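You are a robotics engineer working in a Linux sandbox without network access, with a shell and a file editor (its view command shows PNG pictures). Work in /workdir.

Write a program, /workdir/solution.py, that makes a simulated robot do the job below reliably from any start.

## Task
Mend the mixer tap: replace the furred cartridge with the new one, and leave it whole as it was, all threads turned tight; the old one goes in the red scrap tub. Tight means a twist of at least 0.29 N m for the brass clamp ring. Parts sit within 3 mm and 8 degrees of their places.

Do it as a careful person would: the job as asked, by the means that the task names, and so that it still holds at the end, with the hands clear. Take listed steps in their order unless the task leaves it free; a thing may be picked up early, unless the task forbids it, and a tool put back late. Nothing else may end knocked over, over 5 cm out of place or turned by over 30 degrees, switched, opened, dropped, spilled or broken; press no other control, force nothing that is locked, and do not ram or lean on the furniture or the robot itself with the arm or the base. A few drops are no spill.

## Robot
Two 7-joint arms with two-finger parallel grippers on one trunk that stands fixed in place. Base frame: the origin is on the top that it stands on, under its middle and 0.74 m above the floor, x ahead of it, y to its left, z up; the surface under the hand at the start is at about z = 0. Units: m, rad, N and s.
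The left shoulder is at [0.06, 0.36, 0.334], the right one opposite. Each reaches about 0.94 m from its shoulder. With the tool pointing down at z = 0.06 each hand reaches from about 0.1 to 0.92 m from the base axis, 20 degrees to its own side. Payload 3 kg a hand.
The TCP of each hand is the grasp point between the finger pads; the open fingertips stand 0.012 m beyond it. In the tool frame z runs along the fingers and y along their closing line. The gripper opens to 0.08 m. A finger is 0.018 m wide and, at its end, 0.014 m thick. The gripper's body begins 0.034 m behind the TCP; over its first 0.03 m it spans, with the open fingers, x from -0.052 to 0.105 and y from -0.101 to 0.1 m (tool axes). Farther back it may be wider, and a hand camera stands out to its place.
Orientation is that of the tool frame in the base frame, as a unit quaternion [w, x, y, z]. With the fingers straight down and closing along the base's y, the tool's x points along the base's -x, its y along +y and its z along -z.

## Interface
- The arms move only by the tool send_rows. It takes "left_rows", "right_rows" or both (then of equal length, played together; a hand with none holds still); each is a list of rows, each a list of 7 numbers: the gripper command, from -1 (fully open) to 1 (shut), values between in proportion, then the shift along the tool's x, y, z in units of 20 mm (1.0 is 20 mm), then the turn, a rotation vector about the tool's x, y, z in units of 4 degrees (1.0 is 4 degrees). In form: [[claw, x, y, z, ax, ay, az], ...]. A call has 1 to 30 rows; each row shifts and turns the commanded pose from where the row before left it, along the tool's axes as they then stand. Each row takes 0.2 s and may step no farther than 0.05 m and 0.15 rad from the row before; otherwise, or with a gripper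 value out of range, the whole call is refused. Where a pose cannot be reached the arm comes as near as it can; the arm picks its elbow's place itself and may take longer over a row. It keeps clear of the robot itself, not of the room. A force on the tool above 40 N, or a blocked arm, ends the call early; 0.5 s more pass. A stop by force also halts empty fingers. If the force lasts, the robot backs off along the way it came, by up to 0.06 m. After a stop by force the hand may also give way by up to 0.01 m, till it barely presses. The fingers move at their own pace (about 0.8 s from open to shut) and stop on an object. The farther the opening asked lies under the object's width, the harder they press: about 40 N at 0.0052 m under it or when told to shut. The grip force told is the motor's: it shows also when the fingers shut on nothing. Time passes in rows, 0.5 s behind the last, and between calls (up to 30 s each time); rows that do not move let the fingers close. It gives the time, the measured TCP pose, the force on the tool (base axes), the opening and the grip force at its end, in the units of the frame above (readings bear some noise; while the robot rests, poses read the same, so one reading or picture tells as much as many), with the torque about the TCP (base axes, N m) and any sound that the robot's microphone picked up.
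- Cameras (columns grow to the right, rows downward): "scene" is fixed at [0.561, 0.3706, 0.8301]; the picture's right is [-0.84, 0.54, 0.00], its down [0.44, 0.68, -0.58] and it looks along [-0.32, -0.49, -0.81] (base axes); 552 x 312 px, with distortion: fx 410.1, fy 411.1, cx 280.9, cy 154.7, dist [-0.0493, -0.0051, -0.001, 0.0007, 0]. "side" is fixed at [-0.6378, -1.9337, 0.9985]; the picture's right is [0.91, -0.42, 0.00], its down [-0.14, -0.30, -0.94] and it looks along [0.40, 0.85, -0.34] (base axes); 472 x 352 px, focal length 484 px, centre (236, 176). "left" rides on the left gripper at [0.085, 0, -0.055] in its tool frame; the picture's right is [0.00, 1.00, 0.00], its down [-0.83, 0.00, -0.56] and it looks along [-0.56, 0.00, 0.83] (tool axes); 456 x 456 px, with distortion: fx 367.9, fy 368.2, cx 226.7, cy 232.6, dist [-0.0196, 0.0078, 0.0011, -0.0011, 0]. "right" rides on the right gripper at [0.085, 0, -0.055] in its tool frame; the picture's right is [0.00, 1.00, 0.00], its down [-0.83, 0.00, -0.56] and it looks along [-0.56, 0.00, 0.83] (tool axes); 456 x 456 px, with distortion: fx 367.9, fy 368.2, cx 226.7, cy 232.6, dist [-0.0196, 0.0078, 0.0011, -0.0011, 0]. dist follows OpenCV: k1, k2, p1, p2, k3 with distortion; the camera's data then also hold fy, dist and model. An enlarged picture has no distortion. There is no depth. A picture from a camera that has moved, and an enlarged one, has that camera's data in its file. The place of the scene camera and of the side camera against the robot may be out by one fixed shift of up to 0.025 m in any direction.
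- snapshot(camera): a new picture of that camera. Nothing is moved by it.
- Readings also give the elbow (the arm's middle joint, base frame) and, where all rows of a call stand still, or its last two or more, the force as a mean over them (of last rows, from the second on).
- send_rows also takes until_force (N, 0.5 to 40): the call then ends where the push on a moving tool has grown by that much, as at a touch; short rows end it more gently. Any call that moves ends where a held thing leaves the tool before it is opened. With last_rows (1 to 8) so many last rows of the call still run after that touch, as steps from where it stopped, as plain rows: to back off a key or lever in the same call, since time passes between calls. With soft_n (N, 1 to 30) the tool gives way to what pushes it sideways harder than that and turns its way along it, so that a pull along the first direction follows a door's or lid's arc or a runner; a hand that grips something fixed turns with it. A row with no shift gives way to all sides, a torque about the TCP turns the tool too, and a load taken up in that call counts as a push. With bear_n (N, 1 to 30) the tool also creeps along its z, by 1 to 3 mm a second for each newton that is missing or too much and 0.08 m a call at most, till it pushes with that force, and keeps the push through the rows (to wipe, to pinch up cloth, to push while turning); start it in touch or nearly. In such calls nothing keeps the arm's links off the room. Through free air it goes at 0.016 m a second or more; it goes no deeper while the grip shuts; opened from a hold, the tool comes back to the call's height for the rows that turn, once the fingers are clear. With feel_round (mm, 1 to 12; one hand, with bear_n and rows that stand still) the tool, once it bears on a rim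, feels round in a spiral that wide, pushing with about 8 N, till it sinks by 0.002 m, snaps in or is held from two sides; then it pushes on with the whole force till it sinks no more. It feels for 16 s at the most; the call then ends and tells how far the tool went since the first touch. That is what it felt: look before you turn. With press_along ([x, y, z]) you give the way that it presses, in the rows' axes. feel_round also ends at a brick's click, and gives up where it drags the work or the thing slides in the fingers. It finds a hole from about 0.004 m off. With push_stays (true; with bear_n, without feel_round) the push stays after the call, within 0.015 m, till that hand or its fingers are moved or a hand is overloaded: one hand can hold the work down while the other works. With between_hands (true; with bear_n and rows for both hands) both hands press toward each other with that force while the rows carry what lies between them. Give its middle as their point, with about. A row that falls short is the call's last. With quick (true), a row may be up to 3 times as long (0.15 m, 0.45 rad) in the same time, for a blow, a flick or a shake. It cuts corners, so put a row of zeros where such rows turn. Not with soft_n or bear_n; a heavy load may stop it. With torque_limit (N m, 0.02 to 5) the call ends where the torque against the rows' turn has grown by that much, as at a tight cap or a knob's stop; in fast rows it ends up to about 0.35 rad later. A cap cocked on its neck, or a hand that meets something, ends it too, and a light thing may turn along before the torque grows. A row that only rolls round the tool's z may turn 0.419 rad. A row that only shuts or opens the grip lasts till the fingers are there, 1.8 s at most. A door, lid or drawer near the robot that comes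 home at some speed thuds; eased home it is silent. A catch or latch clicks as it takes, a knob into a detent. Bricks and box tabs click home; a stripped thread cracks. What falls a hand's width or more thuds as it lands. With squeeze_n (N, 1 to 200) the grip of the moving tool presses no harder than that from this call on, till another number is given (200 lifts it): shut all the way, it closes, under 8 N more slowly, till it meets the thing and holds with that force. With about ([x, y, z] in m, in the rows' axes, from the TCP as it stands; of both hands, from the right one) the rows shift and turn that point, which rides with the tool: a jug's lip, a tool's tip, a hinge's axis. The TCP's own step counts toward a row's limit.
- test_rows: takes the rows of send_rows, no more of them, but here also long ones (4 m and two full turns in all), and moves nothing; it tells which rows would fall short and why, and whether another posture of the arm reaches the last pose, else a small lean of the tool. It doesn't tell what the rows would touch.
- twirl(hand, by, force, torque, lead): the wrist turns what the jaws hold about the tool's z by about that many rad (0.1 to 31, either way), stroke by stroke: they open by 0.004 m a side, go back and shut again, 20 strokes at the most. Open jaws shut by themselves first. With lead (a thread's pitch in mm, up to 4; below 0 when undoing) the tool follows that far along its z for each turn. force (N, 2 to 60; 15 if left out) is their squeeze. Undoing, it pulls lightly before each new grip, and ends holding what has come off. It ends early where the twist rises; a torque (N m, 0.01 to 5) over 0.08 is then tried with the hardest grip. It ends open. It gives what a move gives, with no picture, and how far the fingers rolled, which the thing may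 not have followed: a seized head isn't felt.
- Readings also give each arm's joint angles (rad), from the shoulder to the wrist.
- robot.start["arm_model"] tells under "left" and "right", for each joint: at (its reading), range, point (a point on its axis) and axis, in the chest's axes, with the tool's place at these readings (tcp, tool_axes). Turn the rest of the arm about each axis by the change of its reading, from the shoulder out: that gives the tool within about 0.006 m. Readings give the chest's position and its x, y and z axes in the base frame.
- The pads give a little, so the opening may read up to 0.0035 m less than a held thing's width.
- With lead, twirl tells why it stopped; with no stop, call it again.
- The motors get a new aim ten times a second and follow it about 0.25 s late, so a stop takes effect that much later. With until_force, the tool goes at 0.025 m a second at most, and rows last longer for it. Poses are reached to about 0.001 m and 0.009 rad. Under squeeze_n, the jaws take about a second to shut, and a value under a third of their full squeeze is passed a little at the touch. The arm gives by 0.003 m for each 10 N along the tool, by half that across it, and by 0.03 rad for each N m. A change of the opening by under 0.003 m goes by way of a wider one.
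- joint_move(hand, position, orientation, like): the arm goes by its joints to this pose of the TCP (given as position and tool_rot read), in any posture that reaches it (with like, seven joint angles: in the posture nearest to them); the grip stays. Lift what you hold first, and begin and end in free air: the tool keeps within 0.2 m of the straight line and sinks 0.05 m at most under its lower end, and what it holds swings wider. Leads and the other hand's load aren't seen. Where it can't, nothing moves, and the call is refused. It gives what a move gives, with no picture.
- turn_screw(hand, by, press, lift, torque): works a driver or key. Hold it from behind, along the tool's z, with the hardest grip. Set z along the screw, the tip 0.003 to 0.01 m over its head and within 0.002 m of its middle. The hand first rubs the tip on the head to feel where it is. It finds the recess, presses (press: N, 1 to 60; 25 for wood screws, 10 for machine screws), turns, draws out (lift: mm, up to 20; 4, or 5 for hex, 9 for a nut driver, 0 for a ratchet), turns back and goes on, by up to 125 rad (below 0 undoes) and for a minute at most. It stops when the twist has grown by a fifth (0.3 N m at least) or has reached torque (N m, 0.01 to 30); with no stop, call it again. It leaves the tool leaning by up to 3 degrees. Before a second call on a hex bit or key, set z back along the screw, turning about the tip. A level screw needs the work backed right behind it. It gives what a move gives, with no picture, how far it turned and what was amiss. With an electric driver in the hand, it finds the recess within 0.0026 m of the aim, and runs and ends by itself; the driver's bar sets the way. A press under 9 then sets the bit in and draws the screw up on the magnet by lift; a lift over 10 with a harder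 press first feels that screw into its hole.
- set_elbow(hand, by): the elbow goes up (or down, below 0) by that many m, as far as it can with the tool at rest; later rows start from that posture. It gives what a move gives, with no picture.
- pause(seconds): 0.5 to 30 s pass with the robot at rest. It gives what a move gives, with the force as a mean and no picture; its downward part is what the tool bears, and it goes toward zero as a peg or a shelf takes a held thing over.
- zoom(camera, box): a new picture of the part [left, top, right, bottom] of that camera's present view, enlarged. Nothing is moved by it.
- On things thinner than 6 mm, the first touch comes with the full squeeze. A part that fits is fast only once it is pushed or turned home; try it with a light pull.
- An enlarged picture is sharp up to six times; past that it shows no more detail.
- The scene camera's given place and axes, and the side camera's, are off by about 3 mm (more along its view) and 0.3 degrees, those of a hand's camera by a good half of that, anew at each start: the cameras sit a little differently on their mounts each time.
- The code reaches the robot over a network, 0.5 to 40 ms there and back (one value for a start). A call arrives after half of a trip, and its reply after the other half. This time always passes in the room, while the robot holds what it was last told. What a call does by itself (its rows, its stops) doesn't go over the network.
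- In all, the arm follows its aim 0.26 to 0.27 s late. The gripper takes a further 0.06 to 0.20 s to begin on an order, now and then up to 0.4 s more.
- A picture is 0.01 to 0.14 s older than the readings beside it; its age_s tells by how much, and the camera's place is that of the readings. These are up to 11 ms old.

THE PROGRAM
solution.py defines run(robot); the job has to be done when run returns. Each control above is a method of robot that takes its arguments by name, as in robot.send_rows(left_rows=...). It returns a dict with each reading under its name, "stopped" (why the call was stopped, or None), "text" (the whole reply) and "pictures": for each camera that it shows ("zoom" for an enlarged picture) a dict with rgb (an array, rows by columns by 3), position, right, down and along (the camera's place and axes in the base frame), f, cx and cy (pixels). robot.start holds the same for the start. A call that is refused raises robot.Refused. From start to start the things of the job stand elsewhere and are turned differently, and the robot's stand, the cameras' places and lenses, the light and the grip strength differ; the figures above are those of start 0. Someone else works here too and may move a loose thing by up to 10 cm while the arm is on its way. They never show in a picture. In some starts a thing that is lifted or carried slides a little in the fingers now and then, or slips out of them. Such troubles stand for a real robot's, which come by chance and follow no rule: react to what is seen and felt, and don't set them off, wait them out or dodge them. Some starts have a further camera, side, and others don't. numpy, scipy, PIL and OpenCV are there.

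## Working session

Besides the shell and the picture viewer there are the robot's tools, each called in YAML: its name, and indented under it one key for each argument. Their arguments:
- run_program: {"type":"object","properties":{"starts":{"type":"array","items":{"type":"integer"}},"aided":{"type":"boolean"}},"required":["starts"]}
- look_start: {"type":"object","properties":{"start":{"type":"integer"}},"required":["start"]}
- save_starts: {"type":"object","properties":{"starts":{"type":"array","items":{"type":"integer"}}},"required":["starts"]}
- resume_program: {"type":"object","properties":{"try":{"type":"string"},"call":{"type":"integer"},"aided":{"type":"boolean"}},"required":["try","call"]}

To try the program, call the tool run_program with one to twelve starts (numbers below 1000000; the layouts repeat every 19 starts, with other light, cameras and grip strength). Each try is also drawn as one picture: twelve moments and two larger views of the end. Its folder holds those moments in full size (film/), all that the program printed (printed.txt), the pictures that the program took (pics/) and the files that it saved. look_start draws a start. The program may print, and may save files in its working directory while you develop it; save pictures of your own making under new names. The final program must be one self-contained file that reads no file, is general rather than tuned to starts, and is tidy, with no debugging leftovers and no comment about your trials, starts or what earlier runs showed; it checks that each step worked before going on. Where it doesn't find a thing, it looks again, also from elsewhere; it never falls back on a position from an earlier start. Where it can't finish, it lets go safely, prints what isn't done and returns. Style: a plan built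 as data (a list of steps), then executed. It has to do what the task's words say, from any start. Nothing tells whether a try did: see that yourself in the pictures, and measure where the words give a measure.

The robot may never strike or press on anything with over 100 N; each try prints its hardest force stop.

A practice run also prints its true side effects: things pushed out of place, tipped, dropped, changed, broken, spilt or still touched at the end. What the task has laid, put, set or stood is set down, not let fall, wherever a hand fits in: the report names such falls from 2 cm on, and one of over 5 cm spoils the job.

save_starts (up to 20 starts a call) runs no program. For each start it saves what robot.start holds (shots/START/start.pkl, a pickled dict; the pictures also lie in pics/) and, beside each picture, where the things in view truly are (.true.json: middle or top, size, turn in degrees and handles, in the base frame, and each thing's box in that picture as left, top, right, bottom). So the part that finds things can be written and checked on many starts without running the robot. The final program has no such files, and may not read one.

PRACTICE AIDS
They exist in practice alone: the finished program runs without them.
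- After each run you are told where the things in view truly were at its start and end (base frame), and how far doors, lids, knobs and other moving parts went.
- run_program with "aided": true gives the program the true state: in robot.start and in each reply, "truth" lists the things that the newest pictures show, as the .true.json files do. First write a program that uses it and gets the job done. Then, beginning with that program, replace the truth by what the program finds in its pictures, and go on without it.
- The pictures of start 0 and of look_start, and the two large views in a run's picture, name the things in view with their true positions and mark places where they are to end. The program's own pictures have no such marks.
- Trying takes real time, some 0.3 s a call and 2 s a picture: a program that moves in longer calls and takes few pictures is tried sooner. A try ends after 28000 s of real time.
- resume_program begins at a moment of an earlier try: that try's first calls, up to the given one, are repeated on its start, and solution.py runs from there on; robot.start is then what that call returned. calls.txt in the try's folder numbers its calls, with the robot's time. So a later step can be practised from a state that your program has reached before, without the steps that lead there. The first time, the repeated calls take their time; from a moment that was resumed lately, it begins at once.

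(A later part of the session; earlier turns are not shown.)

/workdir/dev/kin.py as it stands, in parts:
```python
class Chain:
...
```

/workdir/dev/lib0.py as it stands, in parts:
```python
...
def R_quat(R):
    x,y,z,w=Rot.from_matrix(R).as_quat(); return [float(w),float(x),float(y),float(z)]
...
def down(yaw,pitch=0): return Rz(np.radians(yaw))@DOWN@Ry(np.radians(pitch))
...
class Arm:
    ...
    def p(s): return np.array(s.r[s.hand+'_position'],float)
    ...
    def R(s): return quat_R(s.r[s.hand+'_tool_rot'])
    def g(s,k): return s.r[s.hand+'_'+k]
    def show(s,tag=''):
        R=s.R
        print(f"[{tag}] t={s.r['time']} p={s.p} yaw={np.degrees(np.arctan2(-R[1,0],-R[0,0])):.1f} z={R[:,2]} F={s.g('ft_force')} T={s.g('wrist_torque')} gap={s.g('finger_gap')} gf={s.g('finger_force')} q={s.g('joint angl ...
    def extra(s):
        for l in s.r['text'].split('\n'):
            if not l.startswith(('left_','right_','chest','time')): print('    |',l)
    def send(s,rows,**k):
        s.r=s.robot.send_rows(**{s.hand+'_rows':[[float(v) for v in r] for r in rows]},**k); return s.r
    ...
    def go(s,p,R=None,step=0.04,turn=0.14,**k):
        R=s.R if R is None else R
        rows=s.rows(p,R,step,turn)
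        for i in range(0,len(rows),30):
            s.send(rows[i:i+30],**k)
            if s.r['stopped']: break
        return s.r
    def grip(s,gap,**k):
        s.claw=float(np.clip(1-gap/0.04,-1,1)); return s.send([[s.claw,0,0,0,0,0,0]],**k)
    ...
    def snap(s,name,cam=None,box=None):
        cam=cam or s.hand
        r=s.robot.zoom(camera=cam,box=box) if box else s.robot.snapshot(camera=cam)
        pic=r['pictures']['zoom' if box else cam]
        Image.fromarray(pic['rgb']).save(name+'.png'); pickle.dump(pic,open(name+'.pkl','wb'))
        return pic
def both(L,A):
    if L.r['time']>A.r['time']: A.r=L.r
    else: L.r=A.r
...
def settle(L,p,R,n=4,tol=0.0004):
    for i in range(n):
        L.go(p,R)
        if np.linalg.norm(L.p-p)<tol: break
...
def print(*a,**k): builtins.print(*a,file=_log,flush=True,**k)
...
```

```bash
cd /workdir; cat > dev/e8.py <<'EOF'
def tr(robot,name,cam='left'):
    for t in robot.snapshot(camera=cam)['truth']:
        if name in t['name'] and 'centre' in t:
            print('    truth',t['name'],t['centre'],t['yaw'],t['tilt'],t['foot_top_z']); return t
def short(L,tag):
    print(f"[{tag}] t={L.r['time']} p={L.p} yaw={np.degrees(np.arctan2(-L.R[1,0],-L.R[0,0])):.1f} F={L.g('ft_force')} T={L.g('wrist_torque')} gap={L.g('finger_gap')} {L.r.get('heard','')} {(L.r['stopped'] or '')[:70]}")
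def run(robot):
    L=Arm(robot,'left'); A=Arm(robot,'right'); L.claw=1
    CR=Chain(robot.start,'right') if 'arm_model' in robot.start else None
    A.go([0.45,-0.4,0.35],down(0)); A.go([0.2,-0.8,0.35],down(-70)); both(L,A)
    L.go([0.34,0,0.24]); L.r=robot.joint_move(hand='left',position=[0.3,-0.1,0.28],orientation=R_quat(down(-60)),like=[0.4,0.4,0.9,2.3,-0.3,0.9,0]); 
    L.go([0.2,-0.16,0.2],down(-90)); L.go([0.06,-0.16,0.2],down(-90)); L.show('tub'); L.extra()
    L.go([0.06,-0.16,0.065]); L.show('tub'); L.extra(); L.go([0.06,-0.16,0.04],until_force=4); short(L,'tub')
    L.grip(0.05); L.go([0.06,-0.16,0.2]); L.go([0.245,-0.167,0.2],down(-118)); L.go([0.245,-0.167,0.08])
    settle(L,[0.245,-0.167,0.051],down(-118)); L.grip(0); short(L,'grip')
    L.go([0.245,-0.167,0.23],down(-118)); L.go([0.34,0,0.23],down(0)); L.go([0.34,0,0.18],down(0),step=0.01); L.snap('held'); tr(robot,'new')
    settle(L,[0.34,0,0.172],down(0)); short(L,'pre')
    for i in range(9):
        L.send([[1,0,0,0.25,0,0,0]],until_force=8); short(L,'in')
        if L.r['stopped']: break
    L.grip(0.05); L.go([0.34,0,0.22]); tr(robot,'new')
    L.grip(0.065); L.go([0.211,0.139,0.2],down(0)); t=tr(robot,'brass'); c=t['centre']; L.go([c[0],c[1],0.04]); settle(L,[c[0],c[1],0.0165],down(0)); L.grip(0); short(L,'grip')
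    L.go([c[0],c[1],0.2],down(0)); L.go([0.34,0,0.2],down(0)); L.go([0.34,0,0.165],down(0),step=0.01); settle(L,[0.34,0,0.156],down(0));
    for i in range(9):
        L.send([[1,0,0,0.25,0,0,0]],until_force=5); short(L,'on')
        if L.r['stopped']: break
    tr(robot,'brass')
EOF
cat dev/lib0.py dev/kin.py dev/e8.py > solution.py
```

```text
(no output)
```

resume_program:
  try: "007_start0"
  call: 186
  aided: true

```text
start 0: the program ran to its end; ended at 357 s after 54 calls; force stops 0; side effects: mixer ring is still touched; picture: runs/010_start0/film.png
truly, at the start (base frame, m): new cartridge middle [0.245, -0.167, 0.036], turned 152.0 degrees; chrome dome middle [0.34, 0.0, 0.12], turned -90.0 degrees; mixer lever middle [0.306, 0.0, 0.155], turned -90.0 degrees; red scrap tub top [0.055, -0.16, 0.004], turned 96.0 degrees; leaflet middle [0.524, -0.058, 0.133], turned -90.0 degrees
truly, at the end (base frame, m): new cartridge middle [0.339, 0.0, 0.117], turned -94.0 degrees; red stop ring middle [0.199, 0.071, 0.005], turned -90.0 degrees; brass clamp ring middle [0.34, 0.0, 0.118], turned -62.0 degrees; chrome dome middle [0.202, -0.01, 0.017], turned -89.0 degrees; mixer lever middle [0.268, 0.204, 0.017], turned -97.0 degrees; leaflet middle [0.524, -0.058, 0.133], turned -90.0 degrees; red scrap tub middle [0.055, -0.16, 0.02], turned -84.0 degrees
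```

```bash
cd /workdir; cat runs/010_start0/log.txt | grep -v "so far" | cut -c1-170; tail -1 runs/010_start0/calls.txt
```

```text
[tub] t=308.5 p=[ 0.0598 -0.1589  0.1987] yaw=-89.8 z=[-0.0014  0.0014 -1.    ] F=[-0.2, 0.0, -0.2] T=[-0.01, 0.01, 0.0] gap=0.0229 gf=39.5 q=[0.846, 0.141, 0.724, 2.311,
[tub] t=309.9 p=[ 0.0599 -0.1599  0.0624] yaw=-89.8 z=[-0.0014  0.0014 -1.    ] F=[-0.8, 0.0, 0.3] T=[0.0, -0.01, -0.02] gap=0.0229 gf=39.8 q=[1.014, 0.489, 0.501, 2.29, 
[tub] t=311.0 p=[ 0.0611 -0.16    0.056 ] yaw=-89.8 F=[-0.1, 0.7, 1.3] T=[-0.01, -0.01, -0.01] gap=0.0229  stopped in row 1 (left hand): the force on the tool changed by 
[grip] t=318.4 p=[ 0.2443 -0.1667  0.0511] yaw=-118.2 F=[-0.5, 0.5, 0.6] T=[0.01, -0.01, 0.01] gap=0.0232  
    truth new cartridge [0.34, -0.001, 0.164] -95.0 0 [0.128, 0.2]
[pre] t=327.8 p=[ 0.3397 -0.0002  0.1721] yaw=0.2 F=[-0.7, 0.0, 0.2] T=[0.01, 0.0, 0.01] gap=0.0226  
[in] t=328.6 p=[ 0.3394 -0.0005  0.1667] yaw=0.2 F=[-0.2, -1.2, -0.8] T=[0.04, 0.01, -0.01] gap=0.0226  
[in] t=329.4 p=[ 0.3393 -0.0006  0.1617] yaw=0.2 F=[0.5, 0.6, -0.6] T=[-0.06, -0.02, 0.01] gap=0.0226  
[in] t=330.1 p=[ 0.3388 -0.0005  0.1576] yaw=0.2 F=[0.0, -0.8, 0.2] T=[0.02, -0.01, 0.01] gap=0.0226  
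[in] t=330.9 p=[ 0.3382 -0.      0.1518] yaw=0.2 F=[1.4, -0.4, -1.3] T=[0.0, -0.02, -0.02] gap=0.0226  
[in] t=331.6 p=[ 0.339  -0.0007  0.1472] yaw=0.2 F=[0.5, -0.9, 0.1] T=[-0.01, -0.01, -0.01] gap=0.0226  
[in] t=332.4 p=[ 0.339  -0.0007  0.1421] yaw=0.2 F=[-0.3, -0.5, 0.7] T=[-0.01, 0.0, 0.0] gap=0.0226  
[in] t=333.2 p=[ 0.3393 -0.0007  0.1367] yaw=0.2 F=[-0.1, 0.4, -0.6] T=[0.0, 0.02, 0.03] gap=0.0226  
[in] t=333.9 p=[ 0.3388 -0.0005  0.1324] yaw=0.2 F=[0.1, -3.0, 1.3] T=[-0.04, 0.0, 0.08] gap=0.0226  
[in] t=334.9 p=[ 0.3388 -0.0007  0.1325] yaw=0.2 F=[0.2, 1.0, 1.8] T=[-0.04, -0.03, 0.02] gap=0.0226  stopped in row 1 (left hand): the force on the tool changed by as mu
    truth new cartridge [0.338, 0.0, 0.117] -95.0 0 [0.081, 0.154]
    truth brass clamp ring [0.218, 0.146, 0.008] -61.0 0 [0.0, 0.016]
[grip] t=344.0 p=[0.2179 0.146  0.0163] yaw=0.3 F=[-0.2, 0.1, 0.0] T=[-0.01, -0.02, 0.01] gap=0.0469  
[on] t=352.4 p=[0.3403 0.0005 0.1511] yaw=-0.2 F=[-0.1, -1.0, -1.0] T=[0.0, 0.01, 0.04] gap=0.0468  
[on] t=353.2 p=[0.3392 0.001  0.147 ] yaw=-0.2 F=[-0.9, -0.6, -0.6] T=[0.0, 0.01, 0.02] gap=0.0468  
[on] t=353.9 p=[0.3393 0.0005 0.1419] yaw=-0.2 F=[0.0, 0.1, -0.9] T=[0.02, 0.02, -0.02] gap=0.0468  
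[on] t=354.7 p=[0.3401 0.0004 0.1366] yaw=-0.2 F=[-0.8, 0.4, -0.1] T=[0.0, 0.01, 0.04] gap=0.0468  
[on] t=355.5 p=[0.3399 0.0004 0.1319] yaw=-0.2 F=[0.0, -1.5, 0.4] T=[0.05, -0.01, -0.01] gap=0.0468  
[on] t=356.6 p=[ 0.3395 -0.      0.1265] yaw=-0.3 F=[-0.4, -0.2, -0.9] T=[-0.04, -0.01, -0.07] gap=0.0468  stopped in row 1 (left hand): the force on the tool changed by 
    truth brass clamp ring [0.34, 0.0, 0.118] -62.0 0 [0.11, 0.126]
240 356.7 s snapshot
```

```bash
cd /workdir; python3 - <<'EOF'
s=open('dev/e8.py').read()
open('dev/lib0.py','a').write(s[:s.index('def run')])
EOF
cat > dev/e9.py <<'EOF'
def run(robot):
    L=Arm(robot,'left'); L.claw=1
    z=L.p[2]; tot=0
    short(L,'start')
    done=False
    for k in range(18):
        if k:
            L.grip(0.056); L.go([0.34,0,max(z,0.122)],down(45),turn=0.4); settle(L,[0.34,0,max(z,0.122)],down(45),n=2); L.grip(0)
        y0=np.degrees(np.arctan2(-L.R[1,0],-L.R[0,0]))
        n=6 if k else 3
        L.send([[1,0,0,0.0015*15/360/0.02,0,0,15/4]]*n,torque_limit=0.15); 
        y1=np.degrees(np.arctan2(-L.R[1,0],-L.R[0,0])); tot+=y0-y1; z-=0.0015*(y0-y1)/360
        short(L,f'stroke {tot:.0f}'); tr(robot,'brass')
        if L.r['stopped']: break
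    for k in range(12):
        L.send([[1,0,0,0,0,0,0.5],[1,0,0,0,0,0,0],[1,0,0,0,0,0,0]]); short(L,'fine')
        if abs(L.g('wrist_torque')[2])>0.45: break
    tr(robot,'brass')
    L.grip(0.06); short(L,'open'); tr(robot,'brass')
EOF
cat dev/lib0.py dev/kin.py dev/e9.py > solution.py
```

```text
(no output)
```

resume_program:
  try: "010_start0"
  call: 240
  aided: true

```text
start 0: the program ran to its end; ended at 460 s after 94 calls; force stops 0; side effects: none; picture: runs/011_start0/film.png
truly, at the start (base frame, m): new cartridge middle [0.245, -0.167, 0.036], turned 152.0 degrees; chrome dome middle [0.34, 0.0, 0.12], turned -90.0 degrees; mixer lever middle [0.306, 0.0, 0.155], turned -90.0 degrees; red scrap tub top [0.055, -0.16, 0.004], turned 96.0 degrees; leaflet middle [0.524, -0.058, 0.133], turned -90.0 degrees
truly, at the end (base frame, m): new cartridge middle [0.338, 0.0, 0.117], turned -91.0 degrees; red stop ring middle [0.199, 0.071, 0.005], turned -90.0 degrees; brass clamp ring middle [0.34, 0.0, 0.113], turned -84.0 degrees; chrome dome middle [0.202, -0.01, 0.017], turned -89.0 degrees; mixer lever middle [0.268, 0.204, 0.017], turned -98.0 degrees; leaflet middle [0.524, -0.058, 0.133], turned -90.0 degrees; red scrap tub middle [0.055, -0.16, 0.02], turned -84.0 degrees
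```

```bash
cd /workdir; cat runs/011_start0/log.txt | grep -v "so far" | cut -c1-170; tail -1 runs/011_start0/calls.txt
```

```text
[start] t=357.2 p=[ 0.3396 -0.0001  0.1264] yaw=-0.1 F=[0.8, -0.2, -0.6] T=[0.14, -0.07, -0.09] gap=0.0467  
[stroke 45] t=358.4 p=[0.3397 0.0001 0.1263] yaw=-45.0 F=[1.1, 0.8, -0.2] T=[0.12, 0.0, 0.06] gap=0.0467  
    truth brass clamp ring [0.34, 0.0, 0.118] -106.0 0 [0.11, 0.126]
[stroke 135] t=366.4 p=[0.3396 0.0004 0.1244] yaw=-44.9 F=[-2.0, 6.2, -1.1] T=[-0.06, 0.0, 0.01] gap=0.0469  
    truth brass clamp ring [0.34, 0.0, 0.117] 164.0 0 [0.109, 0.125]
[stroke 225] t=375.1 p=[0.3399 0.     0.1247] yaw=-45.6 F=[-2.8, 2.5, 0.9] T=[-0.45, 0.45, 0.05] gap=0.0472  
    truth brass clamp ring [0.34, 0.0, 0.117] 74.0 0 [0.109, 0.125]
[stroke 315] t=383.8 p=[ 0.3404 -0.0002  0.1245] yaw=-45.2 F=[-4.8, 2.2, 1.5] T=[0.02, -0.03, -0.02] gap=0.0468  
    truth brass clamp ring [0.34, 0.0, 0.117] -16.0 0 [0.109, 0.125]
[stroke 405] t=391.7 p=[0.3397 0.0002 0.1242] yaw=-45.0 F=[-3.0, -2.3, 0.3] T=[0.23, -0.28, -0.04] gap=0.0469  
    truth brass clamp ring [0.34, 0.0, 0.116] -106.0 0 [0.108, 0.124]
[stroke 495] t=399.1 p=[ 0.3404 -0.0004  0.1243] yaw=-45.0 F=[3.3, -1.2, 2.2] T=[0.01, 0.01, 0.03] gap=0.047  
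    truth brass clamp ring [0.34, 0.0, 0.116] 164.0 0 [0.108, 0.124]
[stroke 585] t=406.7 p=[0.3397 0.0003 0.124 ] yaw=-45.2 F=[-3.0, 1.7, 0.3] T=[0.07, 0.03, 0.04] gap=0.047  
    truth brass clamp ring [0.34, 0.0, 0.116] 74.0 0 [0.108, 0.124]
[stroke 675] t=415.3 p=[0.3395 0.0004 0.1236] yaw=-45.4 F=[0.0, 5.1, 0.0] T=[-0.31, 0.5, 0.02] gap=0.0469  
    truth brass clamp ring [0.34, 0.0, 0.115] -16.0 0 [0.107, 0.123]
[stroke 765] t=422.9 p=[ 0.3401 -0.0001  0.1231] yaw=-45.2 F=[1.4, 0.3, 0.7] T=[-0.05, 0.22, -0.01] gap=0.0468  
    truth brass clamp ring [0.34, 0.0, 0.115] -106.0 0 [0.107, 0.123]
[stroke 855] t=430.3 p=[0.3399 0.0002 0.1225] yaw=-45.3 F=[-0.7, 1.2, 0.2] T=[0.06, 0.06, -0.07] gap=0.0469  
    truth brass clamp ring [0.34, 0.0, 0.114] 164.0 0 [0.106, 0.122]
[stroke 946] t=438.1 p=[0.3397 0.0004 0.1222] yaw=-45.2 F=[-1.2, 0.9, 2.4] T=[0.08, 0.16, 0.03] gap=0.0467  
    truth brass clamp ring [0.34, 0.0, 0.114] 74.0 0 [0.106, 0.122]
[stroke 1035] t=445.4 p=[0.3393 0.0006 0.122 ] yaw=-45.2 F=[-3.6, 5.1, 1.8] T=[0.23, -0.27, 0.05] gap=0.0471  
    truth brass clamp ring [0.34, 0.0, 0.114] -16.0 0 [0.106, 0.122]
[stroke 1096] t=453.3 p=[0.3397 0.0001 0.1221] yaw=-16.1 F=[-0.4, 0.7, 0.5] T=[-0.26, 0.22, -0.14] gap=0.0469  stopped in row 6 (left hand): the torque grew by the amount
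    truth brass clamp ring [0.34, 0.0, 0.113] -77.0 0 [0.105, 0.121]
[fine] t=454.5 p=[0.3397 0.0001 0.1221] yaw=-17.0 F=[-0.7, -0.4, 0.5] T=[-0.01, -0.19, 0.19] gap=0.0469  
[fine] t=455.6 p=[0.3397 0.0001 0.1221] yaw=-19.1 F=[1.0, -0.6, -0.1] T=[0.04, -0.17, 0.21] gap=0.0469  
[fine] t=456.8 p=[0.3398 0.0001 0.1221] yaw=-20.9 F=[0.7, -0.5, -0.2] T=[-0.17, 0.02, 0.15] gap=0.0469  
[fine] t=458.0 p=[0.3398 0.0001 0.122 ] yaw=-22.7 F=[0.5, -1.6, 0.5] T=[0.2, -0.13, 0.35] gap=0.0469  
[fine] t=459.1 p=[0.3398 0.0001 0.122 ] yaw=-24.3 F=[-0.9, 0.0, 0.6] T=[0.04, 0.03, 0.83] gap=0.0469  
    truth brass clamp ring [0.34, 0.0, 0.113] -84.0 0 [0.105, 0.121]
[open] t=460.2 p=[0.3398 0.0001 0.122 ] yaw=-25.4 F=[0.2, -0.5, -0.1] T=[-0.03, 0.0, -0.01] gap=0.0597  
    truth brass clamp ring [0.34, 0.0, 0.113] -84.0 0 [0.105, 0.121]
334 460.2 s snapshot
```

```bash
cd /workdir; cat > dev/e10.py <<'EOF'
def run(robot):
    L=Arm(robot,'left'); L.claw=-0.5
    L.grip(0); short(L,'grip'); tr(robot,'brass')
    Z=[1,0,0,0,0,0,0]
    for k in range(14):
        L.send([[1,0,0,0,0,0,-0.25],Z,Z,Z]); short(L,'undo')
    t=tr(robot,'brass')
    for k in range(34):
        L.send([[1,0,0,0,0,0,0.25],Z,Z,Z]); short(L,'fine')
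        if k%4==3: tr(robot,'brass')
        if L.r.get('heard'): break
    print(L.r['text'])
EOF
cat dev/lib0.py dev/kin.py dev/e10.py > solution.py
```

```text
(no output)
```

resume_program:
  try: "011_start0"
  call: 334
  aided: true

```text
start 0: the program ran to its end; ended at 529 s after 59 calls; force stops 0; side effects: mixer ring is still touched; picture: runs/012_start0/film.png
truly, at the start (base frame, m): new cartridge middle [0.245, -0.167, 0.036], turned 152.0 degrees; chrome dome middle [0.34, 0.0, 0.12], turned -90.0 degrees; mixer lever middle [0.306, 0.0, 0.155], turned -90.0 degrees; red scrap tub top [0.055, -0.16, 0.004], turned 96.0 degrees; leaflet middle [0.524, -0.058, 0.133], turned -90.0 degrees
truly, at the end (base frame, m): new cartridge middle [0.338, 0.0, 0.117], turned -91.0 degrees; red stop ring middle [0.199, 0.071, 0.005], turned -90.0 degrees; brass clamp ring middle [0.34, 0.0, 0.113], turned -91.0 degrees; chrome dome middle [0.202, -0.01, 0.017], turned -89.0 degrees; mixer lever middle [0.268, 0.204, 0.017], turned -98.0 degrees; furred cartridge middle [0.061, -0.154, 0.04], turned -173.0 degrees; leaflet middle [0.524, -0.058, 0.133], turned -90.0 degrees; red scrap tub middle [0.055, -0.16, 0.02], turned -84.0 degrees
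```

```bash
cd /workdir; cat runs/012_start0/log.txt | grep -v -e "so far" -e "^right" -e chest | sed 's/p=\[[^]]*\]//; s/gap=.......//' | cut -c1-120
```

```text
[grip] t=461.6  yaw=-27.5 F=[0.8, 0.2, -0.4] T=[-0.15, -0.02, -0.04]  
    truth brass clamp ring [0.34, 0.0, 0.113] -86.0 0 [0.105, 0.121]
[undo] t=463.0  yaw=-27.2 F=[-0.8, 0.3, 0.2] T=[-0.12, 0.18, -0.04]  
[undo] t=464.4  yaw=-26.3 F=[0.4, 0.4, -0.2] T=[-0.2, 0.11, -0.6]  
[undo] t=465.7  yaw=-25.5 F=[-0.3, 0.0, 0.1] T=[0.38, -0.18, -0.46]  
[undo] t=467.1  yaw=-24.8 F=[1.2, -1.2, -0.1] T=[0.02, -0.1, -0.85]  
[undo] t=468.4  yaw=-23.7 F=[0.3, 0.7, 1.4] T=[0.32, 0.11, 0.01]  
[undo] t=469.8  yaw=-22.5 F=[0.2, -0.4, 0.7] T=[0.54, -0.1, 0.11]  
[undo] t=471.2  yaw=-21.3 F=[1.0, 0.6, 0.3] T=[-0.41, -0.02, -0.62]  
[undo] t=472.6  yaw=-20.0 F=[-0.5, 2.2, 1.4] T=[-0.43, 0.05, -0.15]  
[undo] t=473.9  yaw=-19.3 F=[0.4, -0.6, 0.0] T=[0.01, 0.11, -0.33]  
[undo] t=475.3  yaw=-17.9 F=[2.1, 0.2, 0.4] T=[-0.34, -0.07, -0.4]  
[undo] t=476.6  yaw=-17.2 F=[-1.8, 1.2, 2.3] T=[-0.19, -0.07, -0.39]  
[undo] t=478.0  yaw=-15.9 F=[0.0, -0.5, 1.2] T=[0.19, 0.16, -0.21]  
[undo] t=479.4  yaw=-15.1 F=[1.6, -0.5, -0.3] T=[0.06, 0.2, -0.2]  
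[undo] t=480.8  yaw=-14.0 F=[-0.9, 0.8, 1.6] T=[0.19, -0.13, -0.27]  
    truth brass clamp ring [0.34, 0.0, 0.113] -75.0 0 [0.105, 0.121]
[fine] t=482.2  yaw=-14.2 F=[2.4, -0.6, 0.0] T=[-0.05, 0.19, 0.17]  
[fine] t=483.5  yaw=-15.2 F=[-1.6, -2.2, 1.5] T=[0.09, -0.16, 0.31]  
[fine] t=484.9  yaw=-16.3 F=[-0.7, -3.4, -0.2] T=[-0.14, 0.19, 0.37]  
[fine] t=486.3  yaw=-17.1 F=[-2.5, -2.1, 1.3] T=[0.14, -0.19, 0.26]  
    truth brass clamp ring [0.34, 0.0, 0.113] -78.0 0 [0.105, 0.121]
[fine] t=487.7  yaw=-18.1 F=[-0.1, -3.0, -0.5] T=[-0.22, 0.18, 0.34]  
[fine] t=489.1  yaw=-19.1 F=[-1.0, -3.3, 0.5] T=[0.14, 0.17, 0.45]  
[fine] t=490.4  yaw=-20.0 F=[-2.1, 0.4, 3.4] T=[0.15, -0.22, 0.42]  
[fine] t=491.8  yaw=-21.0 F=[0.3, -0.3, 0.2] T=[-0.28, 0.12, 0.46]  
    truth brass clamp ring [0.34, 0.0, 0.113] -81.0 0 [0.105, 0.121]
[fine] t=493.2  yaw=-21.9 F=[0.1, 0.4, -0.3] T=[-0.4, 0.07, 0.07]  
[fine] t=494.6  yaw=-22.7 F=[-1.8, 0.2, 0.3] T=[-0.21, 0.0, 0.44]  
[fine] t=495.9  yaw=-24.0 F=[0.2, 0.9, -0.3] T=[-0.49, 0.11, 0.32]  
[fine] t=497.3  yaw=-24.7 F=[-3.1, -3.0, 1.5] T=[0.23, -0.04, 0.82]  
    truth brass clamp ring [0.34, 0.0, 0.113] -84.0 0 [0.105, 0.121]
[fine] t=498.9  yaw=-25.7 F=[-0.5, -1.0, 0.0] T=[0.45, -0.1, 0.8]  
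[fine] t=500.2  yaw=-26.3 F=[-3.6, 0.7, -0.3] T=[0.42, -0.18, 0.85]  
[fine] t=501.6  yaw=-27.4 F=[-0.9, -1.2, 0.6] T=[0.42, -0.36, 0.73]  
[fine] t=503.0  yaw=-28.2 F=[-1.0, -1.9, 0.5] T=[0.43, -0.27, 0.87]  
    truth brass clamp ring [0.34, 0.0, 0.113] -87.0 0 [0.105, 0.121]
[fine] t=504.4  yaw=-29.3 F=[-0.2, 0.2, 1.0] T=[-0.37, 0.26, 0.52]  
[fine] t=505.7  yaw=-30.1 F=[-0.3, -2.7, -0.3] T=[-0.39, 0.25, 0.59]  
[fine] t=507.1  yaw=-31.0 F=[-0.9, -1.1, -0.2] T=[-0.17, 0.11, 0.97]  
[fine] t=508.5  yaw=-32.2 F=[0.8, 0.7, 0.6] T=[-0.27, 0.13, 0.58]  
    truth brass clamp ring [0.34, 0.0, 0.113] -89.0 0 [0.105, 0.121]
[fine] t=509.9  yaw=-33.2 F=[-0.5, -0.5, 0.1] T=[-0.17, 0.12, 0.62]  
[fine] t=511.2  yaw=-34.3 F=[0.0, -0.5, 0.3] T=[-0.15, 0.09, 0.85]  
[fine] t=512.6  yaw=-35.5 F=[-1.3, -0.6, 0.5] T=[0.13, -0.12, 0.7]  
[fine] t=514.0  yaw=-36.6 F=[2.2, -2.2, 0.8] T=[0.08, -0.07, 0.74]  
    truth brass clamp ring [0.34, 0.0, 0.113] -90.0 0 [0.105, 0.121]
[fine] t=516.2  yaw=-37.9 F=[-1.0, 0.3, -0.1] T=[-0.11, 0.01, 0.41]  
[fine] t=517.5  yaw=-38.5 F=[-0.8, -0.5, -0.1] T=[0.07, -0.09, 0.61]  
[fine] t=518.9  yaw=-39.6 F=[0.2, -0.8, -0.3] T=[0.1, -0.15, 0.64]  
[fine] t=520.2  yaw=-40.7 F=[-0.6, -0.1, 0.0] T=[0.16, -0.17, 0.63]  
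    truth brass clamp ring [0.34, 0.0, 0.113] -91.0 0 [0.105, 0.121]
[fine] t=521.7  yaw=-41.5 F=[0.7, -1.1, 1.3] T=[0.06, -0.11, 0.65]  
[fine] t=523.0  yaw=-42.9 F=[0.5, -1.0, 0.2] T=[-0.1, -0.03, 0.22]  
[fine] t=525.2  yaw=-44.2 F=[0.0, -0.1, -0.8] T=[0.14, -0.22, 0.15] 
[fine] t=526.5  yaw=-45.0 F=[-0.9, -0.6, 3.2] T=[0.15, -0.07, 0.5] 
    truth brass clamp ring [0.34, 0.0, 0.113] -91.0 0 [0.105, 0.121]
[fine] t=527.9  yaw=-46.0 F=[0.3, 0.0, 0.0] T=[-0.11, 0.03, 0.18] 
[fine] t=529.3  yaw=-47.0 F=[-0.5, -0.9, 0.1] T=[-0.15, 0.11, 0.45] 
time: 529.3
left_position: [0.34, -0.0003, 0.1223]
left_tool_rot: [0.001, 0.399, 0.917, 0.0]
left_ft_force: [-0.5, -0.9, 0.1]
left_mean force: [-0.2, -0.5, 0.25]
left_wrist_torque: [-0.15, 0.11, 0.45]
left_finger_gap: 0.048
left_finger_force: 40.1
left_joint angles: [-0.813, -0.674, 1.813, 2.466, 1.025, 0.789, -0.613]
left_elbow: [-0.0296, 0.1481, 0.5663]
left joints allow a turn about the tool's z of: [3.491, -1.745]
```

```bash
cd /workdir; cat > dev/e11.py <<'EOF'
def run(robot):
    L=Arm(robot,'left'); L.claw=1
    L.grip(0.056); settle(L,[0.34,0,0.1262],down(0))
    for k in range(3):
        L.r=robot.twirl(hand='left',by=24,force=15,lead=1.5,torque=0.45); short(L,'twirl'); L.extra(); tr(robot,'brass')
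        if L.r['stopped']: break
    L.claw=-0.5; L.grip(0); short(L,'grip'); tr(robot,'brass')
    Z=[1,0,0,0,0,0,0]
    for k in range(3):
        L.send([[1,0,0,0,0,0,0.25],Z]); T=[L.g('wrist_torque')[2]]
        for j in range(7): T.append(robot.pause(seconds=0.5)['left_wrist_torque'][2])
        print(T,np.mean(T)); tr(robot,'brass')
    L.grip(0.065); L.go([0.34,0,0.2],down(0))
    for name,h,z0,z1,op in (('red',0.0135,0.169,0.130,0.05),('dome',0.018,0.174,0.117,0.068),('lever',0.0145,0.171,0.148,0.06)):
        c={'red':[0.2,0.07],'dome':[0.2,-0.01],'lever':[0.3,0.2]}[name]; yaw=0 if name!='dome' else 180
        if name=='dome': yaw=-90
        L.grip(op); L.go([*c,0.2],down(yaw)); t=tr(robot,name); c=np.array(t['centre'][:2])
        if name=='lever':
            yaw=t['yaw']+90; c=c+0.0335*np.array([np.cos(np.radians(yaw)),np.sin(np.radians(yaw))])
        if name=='dome':
            L.go([c[0]-0.02,c[1],0.1],down(yaw))
        L.go([*c,0.045],down(yaw)); settle(L,[*c,h],down(yaw)); L.grip(0); short(L,'grip'); tr(robot,name)
        L.go([*c,0.2],down(yaw)); yaw=0 if name!='dome' else -90
        L.go([0.34,0,0.2],down(yaw)); settle(L,[0.34,0,z0],down(yaw)); tr(robot,name)
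        while L.p[2]>z1:
            dz=0.004 if L.p[2]>z1+0.012 else 0.001
            L.send([[1,0,0,dz/0.02,0,0,0],Z,Z],until_force=20); short(L,name)
            if L.r['stopped'] or L.g('ft_force')[2]>18: break
        tr(robot,name); L.grip(op); L.go([0.34,0,0.22]); tr(robot,name)
EOF
cat dev/lib0.py dev/kin.py dev/e11.py > solution.py
```

```text
(no output)
```

resume_program:
  try: "010_start0"
  call: 240
  aided: true

```text
start 0: the program ran to its end; ended at 606 s after 136 calls; force stops 6, the hardest at 40 N; side effects: none; picture: runs/013_start0/film.png
truly, at the start (base frame, m): new cartridge middle [0.245, -0.167, 0.036], turned 152.0 degrees; chrome dome middle [0.34, 0.0, 0.12], turned -90.0 degrees; mixer lever middle [0.306, 0.0, 0.155], turned -90.0 degrees; red scrap tub top [0.055, -0.16, 0.004], turned 96.0 degrees; leaflet middle [0.524, -0.058, 0.133], turned -90.0 degrees
truly, at the end (base frame, m): red stop ring middle [0.34, 0.001, 0.126], turned -90.0 degrees; brass clamp ring middle [0.34, 0.0, 0.113], turned -81.0 degrees; chrome dome middle [0.202, -0.01, 0.017], turned -89.0 degrees; mixer lever middle [0.307, 0.0, 0.155], turned -91.0 degrees; furred cartridge middle [0.061, -0.154, 0.04], turned -173.0 degrees; red scrap tub top [0.055, -0.16, 0.004], turned 96.0 degrees; leaflet middle [0.524, -0.058, 0.133], turned -90.0 degrees; red scrap tub middle [0.055, -0.16, 0.02], turned -84.0 degrees
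```

```bash
cd /workdir; cat runs/013_start0/log.txt | grep -v -e "so far" -e "^right" -e chest | sed 's/gap=.......//; s/T=\[[^]]*\]//' | cut -c1-130
```

```text
[twirl] t=427.5 p=[0.3397 0.0004 0.1221] yaw=128.4 F=[0.6, 0.1, -1.7]   
    | fingers rolled: 16.598
    | strokes: 6
    truth brass clamp ring [0.34, 0.0, 0.114] 69.0 0 [0.106, 0.122]
[twirl] t=477.1 p=[ 0.34 -0.    0.12] yaw=-64.9 F=[0.1, 0.2, -0.3]   the twist at the wrist rose to the torque asked for
    | fingers rolled: 3.194
    | strokes: 5
    | stopped: the twist at the wrist rose to the torque asked for
    truth brass clamp ring [0.34, 0.0, 0.113] -81.0 0 [0.105, 0.121]
[grip] t=478.8 p=[ 0.34   -0.      0.1199] yaw=-64.9 F=[0.4, -1.4, -1.0]   
    truth brass clamp ring [0.34, 0.0, 0.113] -81.0 0 [0.105, 0.121]
[0.44, -0.02, -0.22, 0.3, 0.15, -0.12, -0.33, 0.24] 0.05499999999999999
    truth brass clamp ring [0.34, 0.0, 0.113] -81.0 0 [0.105, 0.121]
[0.39, -0.06, -0.08, 0.31, 0.3, 0.25, 0.3, 0.33] 0.21750000000000003
    truth brass clamp ring [0.34, 0.0, 0.113] -81.0 0 [0.105, 0.121]
[0.18, -0.18, -0.04, 0.3, -0.3, 0.26, -0.14, 0.02] 0.012500000000000004
    truth brass clamp ring [0.34, 0.0, 0.113] -81.0 0 [0.105, 0.121]
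    truth red stop ring [0.199, 0.071, 0.005] -90.0 0 [0.0, 0.009]
[grip] t=516.8 p=[0.199  0.0717 0.0138] yaw=0.1 F=[0.6, -0.2, -0.3]   
    truth red stop ring [0.199, 0.072, 0.005] -90.0 0 [0.0, 0.009]
    truth red stop ring [0.341, 0.001, 0.16] -90.0 1 [0.156, 0.165]
[red] t=524.3 p=[0.3401 0.0006 0.1655] yaw=0.3 F=[0.3, -0.3, -0.5]   
[red] t=525.5 p=[0.34   0.0004 0.1614] yaw=0.3 F=[0.2, 0.2, 0.3]   
[red] t=526.6 p=[0.3407 0.0001 0.1571] yaw=0.3 F=[0.8, -0.2, -0.2]   
[red] t=527.8 p=[0.3413 0.0009 0.1531] yaw=0.3 F=[-0.1, 0.9, 0.3]   
[red] t=529.0 p=[0.34   0.0011 0.1494] yaw=0.3 F=[-1.8, -1.2, 1.7]   
[red] t=530.1 p=[0.3396 0.0007 0.1448] yaw=0.3 F=[-1.9, -2.6, 0.3]   
[red] t=531.3 p=[0.3395 0.0008 0.1409] yaw=0.3 F=[-2.2, -2.6, 0.6]   
[red] t=532.5 p=[0.3396 0.0005 0.1396] yaw=0.3 F=[-4.2, -1.1, 0.8]   
[red] t=533.6 p=[0.3395 0.0005 0.1394] yaw=0.5 F=[-1.6, -0.8, 0.4]   
[red] t=534.8 p=[0.3396 0.0007 0.1387] yaw=0.3 F=[-0.9, -2.5, 0.5]   
[red] t=536.0 p=[0.3395 0.001  0.1372] yaw=0.3 F=[-0.3, -0.3, 0.6]   
[red] t=537.1 p=[0.3398 0.0005 0.1356] yaw=0.3 F=[-3.4, -0.4, 0.2]   
[red] t=538.3 p=[0.3398 0.0004 0.135 ] yaw=0.3 F=[-4.1, -0.5, 2.1]   
[red] t=539.5 p=[0.3397 0.0005 0.135 ] yaw=0.3 F=[-2.6, -1.2, 3.7]   
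[red] t=540.6 p=[0.3398 0.0005 0.135 ] yaw=0.3 F=[-2.7, -1.0, 6.3]   
[red] t=541.8 p=[0.3398 0.0004 0.1349] yaw=0.3 F=[-6.7, 2.1, 11.2]   
[red] t=543.0 p=[0.3398 0.0004 0.1349] yaw=0.3 F=[-4.6, 0.9, 12.9]   
[red] t=544.1 p=[0.3398 0.0004 0.1349] yaw=0.3 F=[-4.7, 0.2, 12.9]   
[red] t=545.3 p=[0.3398 0.0004 0.1349] yaw=0.3 F=[-6.5, 1.9, 19.3]   
    truth red stop ring [0.34, 0.001, 0.126] -90.0 0 [0.121, 0.13]
    truth red stop ring [0.34, 0.001, 0.126] -90.0 0 [0.121, 0.13]
    truth chrome dome [0.202, -0.01, 0.017] -89.0 0 [0.0, 0.034]
[grip] t=559.2 p=[ 0.1836 -0.0113  0.1056] yaw=-89.0 F=[0.1, -0.8, 1.0]  gap=0.0  
    truth chrome dome [0.202, -0.01, 0.017] -89.0 0 [0.0, 0.034]
    truth chrome dome [0.202, -0.01, 0.017] -89.0 0 [0.0, 0.034]
[dome] t=566.4 p=[ 0.3391 -0.0005  0.17  ] yaw=-89.8 F=[-0.6, -1.2, -0.4]  gap=0.0  
[dome] t=567.6 p=[ 0.339  -0.0002  0.1659] yaw=-89.8 F=[0.7, 0.5, -0.7]  gap=0.0  
[dome] t=568.5 p=[ 0.3393 -0.0002  0.1659] yaw=-89.8 F=[0.0, -0.1, 0.2]  opped in row 2 (left hand): the force on the tool changed
    truth chrome dome [0.202, -0.01, 0.017] -89.0 0 [0.0, 0.034]
    truth chrome dome [0.202, -0.01, 0.017] -89.0 0 [0.0, 0.034]
    truth mixer lever [0.268, 0.204, 0.017] -98.0 0 [0.0, 0.033]
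[grip] t=581.5 p=[0.3017 0.1987 0.0141] yaw=-8.1 F=[-0.1, 1.1, 0.1]   
    truth mixer lever [0.268, 0.204, 0.017] -98.0 0 [0.0, 0.033]
    truth mixer lever [0.308, 0.0, 0.174] -91.0 0 [0.157, 0.19]
[lever] t=589.1 p=[ 0.3412 -0.0001  0.1669] yaw=-0.2 F=[-0.1, 0.0, -1.0]   
[lever] t=590.3 p=[ 0.3408 -0.0004  0.1651] yaw=-0.3 F=[-5.0, -0.1, 4.5]   
[lever] t=591.4 p=[ 0.3409 -0.0004  0.1648] yaw=-0.3 F=[-9.1, 3.0, 15.5]   
[lever] t=592.6 p=[ 0.3406 -0.0001  0.1551] yaw=-0.3 F=[-5.3, -0.8, 0.9]   
[lever] t=593.8 p=[ 0.3404 -0.0002  0.1541] yaw=-0.3 F=[-4.7, 0.2, 0.3]   
[lever] t=594.9 p=[ 0.3405 -0.0003  0.1539] yaw=-0.3 F=[-8.4, 2.8, 4.8]   
[lever] t=596.1 p=[ 0.3405 -0.0002  0.1538] yaw=-0.3 F=[-5.6, 1.3, 3.8]   
[lever] t=597.3 p=[ 0.3403 -0.      0.1528] yaw=-0.3 F=[-9.0, 1.0, 6.0]  snap 
[lever] t=598.4 p=[ 0.3403 -0.      0.1528] yaw=-0.3 F=[-10.9, 3.5, 8.2]   
[lever] t=599.6 p=[ 0.3403 -0.      0.1528] yaw=-0.3 F=[-11.0, 3.9, 11.7]   
[lever] t=600.8 p=[ 0.3403 -0.      0.1528] yaw=-0.3 F=[-11.7, 3.6, 14.1]   
[lever] t=601.9 p=[ 0.3404 -0.      0.1528] yaw=-0.3 F=[-12.8, 4.4, 17.0]   
[lever] t=603.1 p=[ 0.3404 -0.      0.1527] yaw=-0.3 F=[-14.3, 5.5, 20.1]   
    truth mixer lever [0.307, 0.0, 0.155] -91.0 0 [0.139, 0.172]
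    truth mixer lever [0.307, 0.0, 0.155] -91.0 0 [0.139, 0.172]
```

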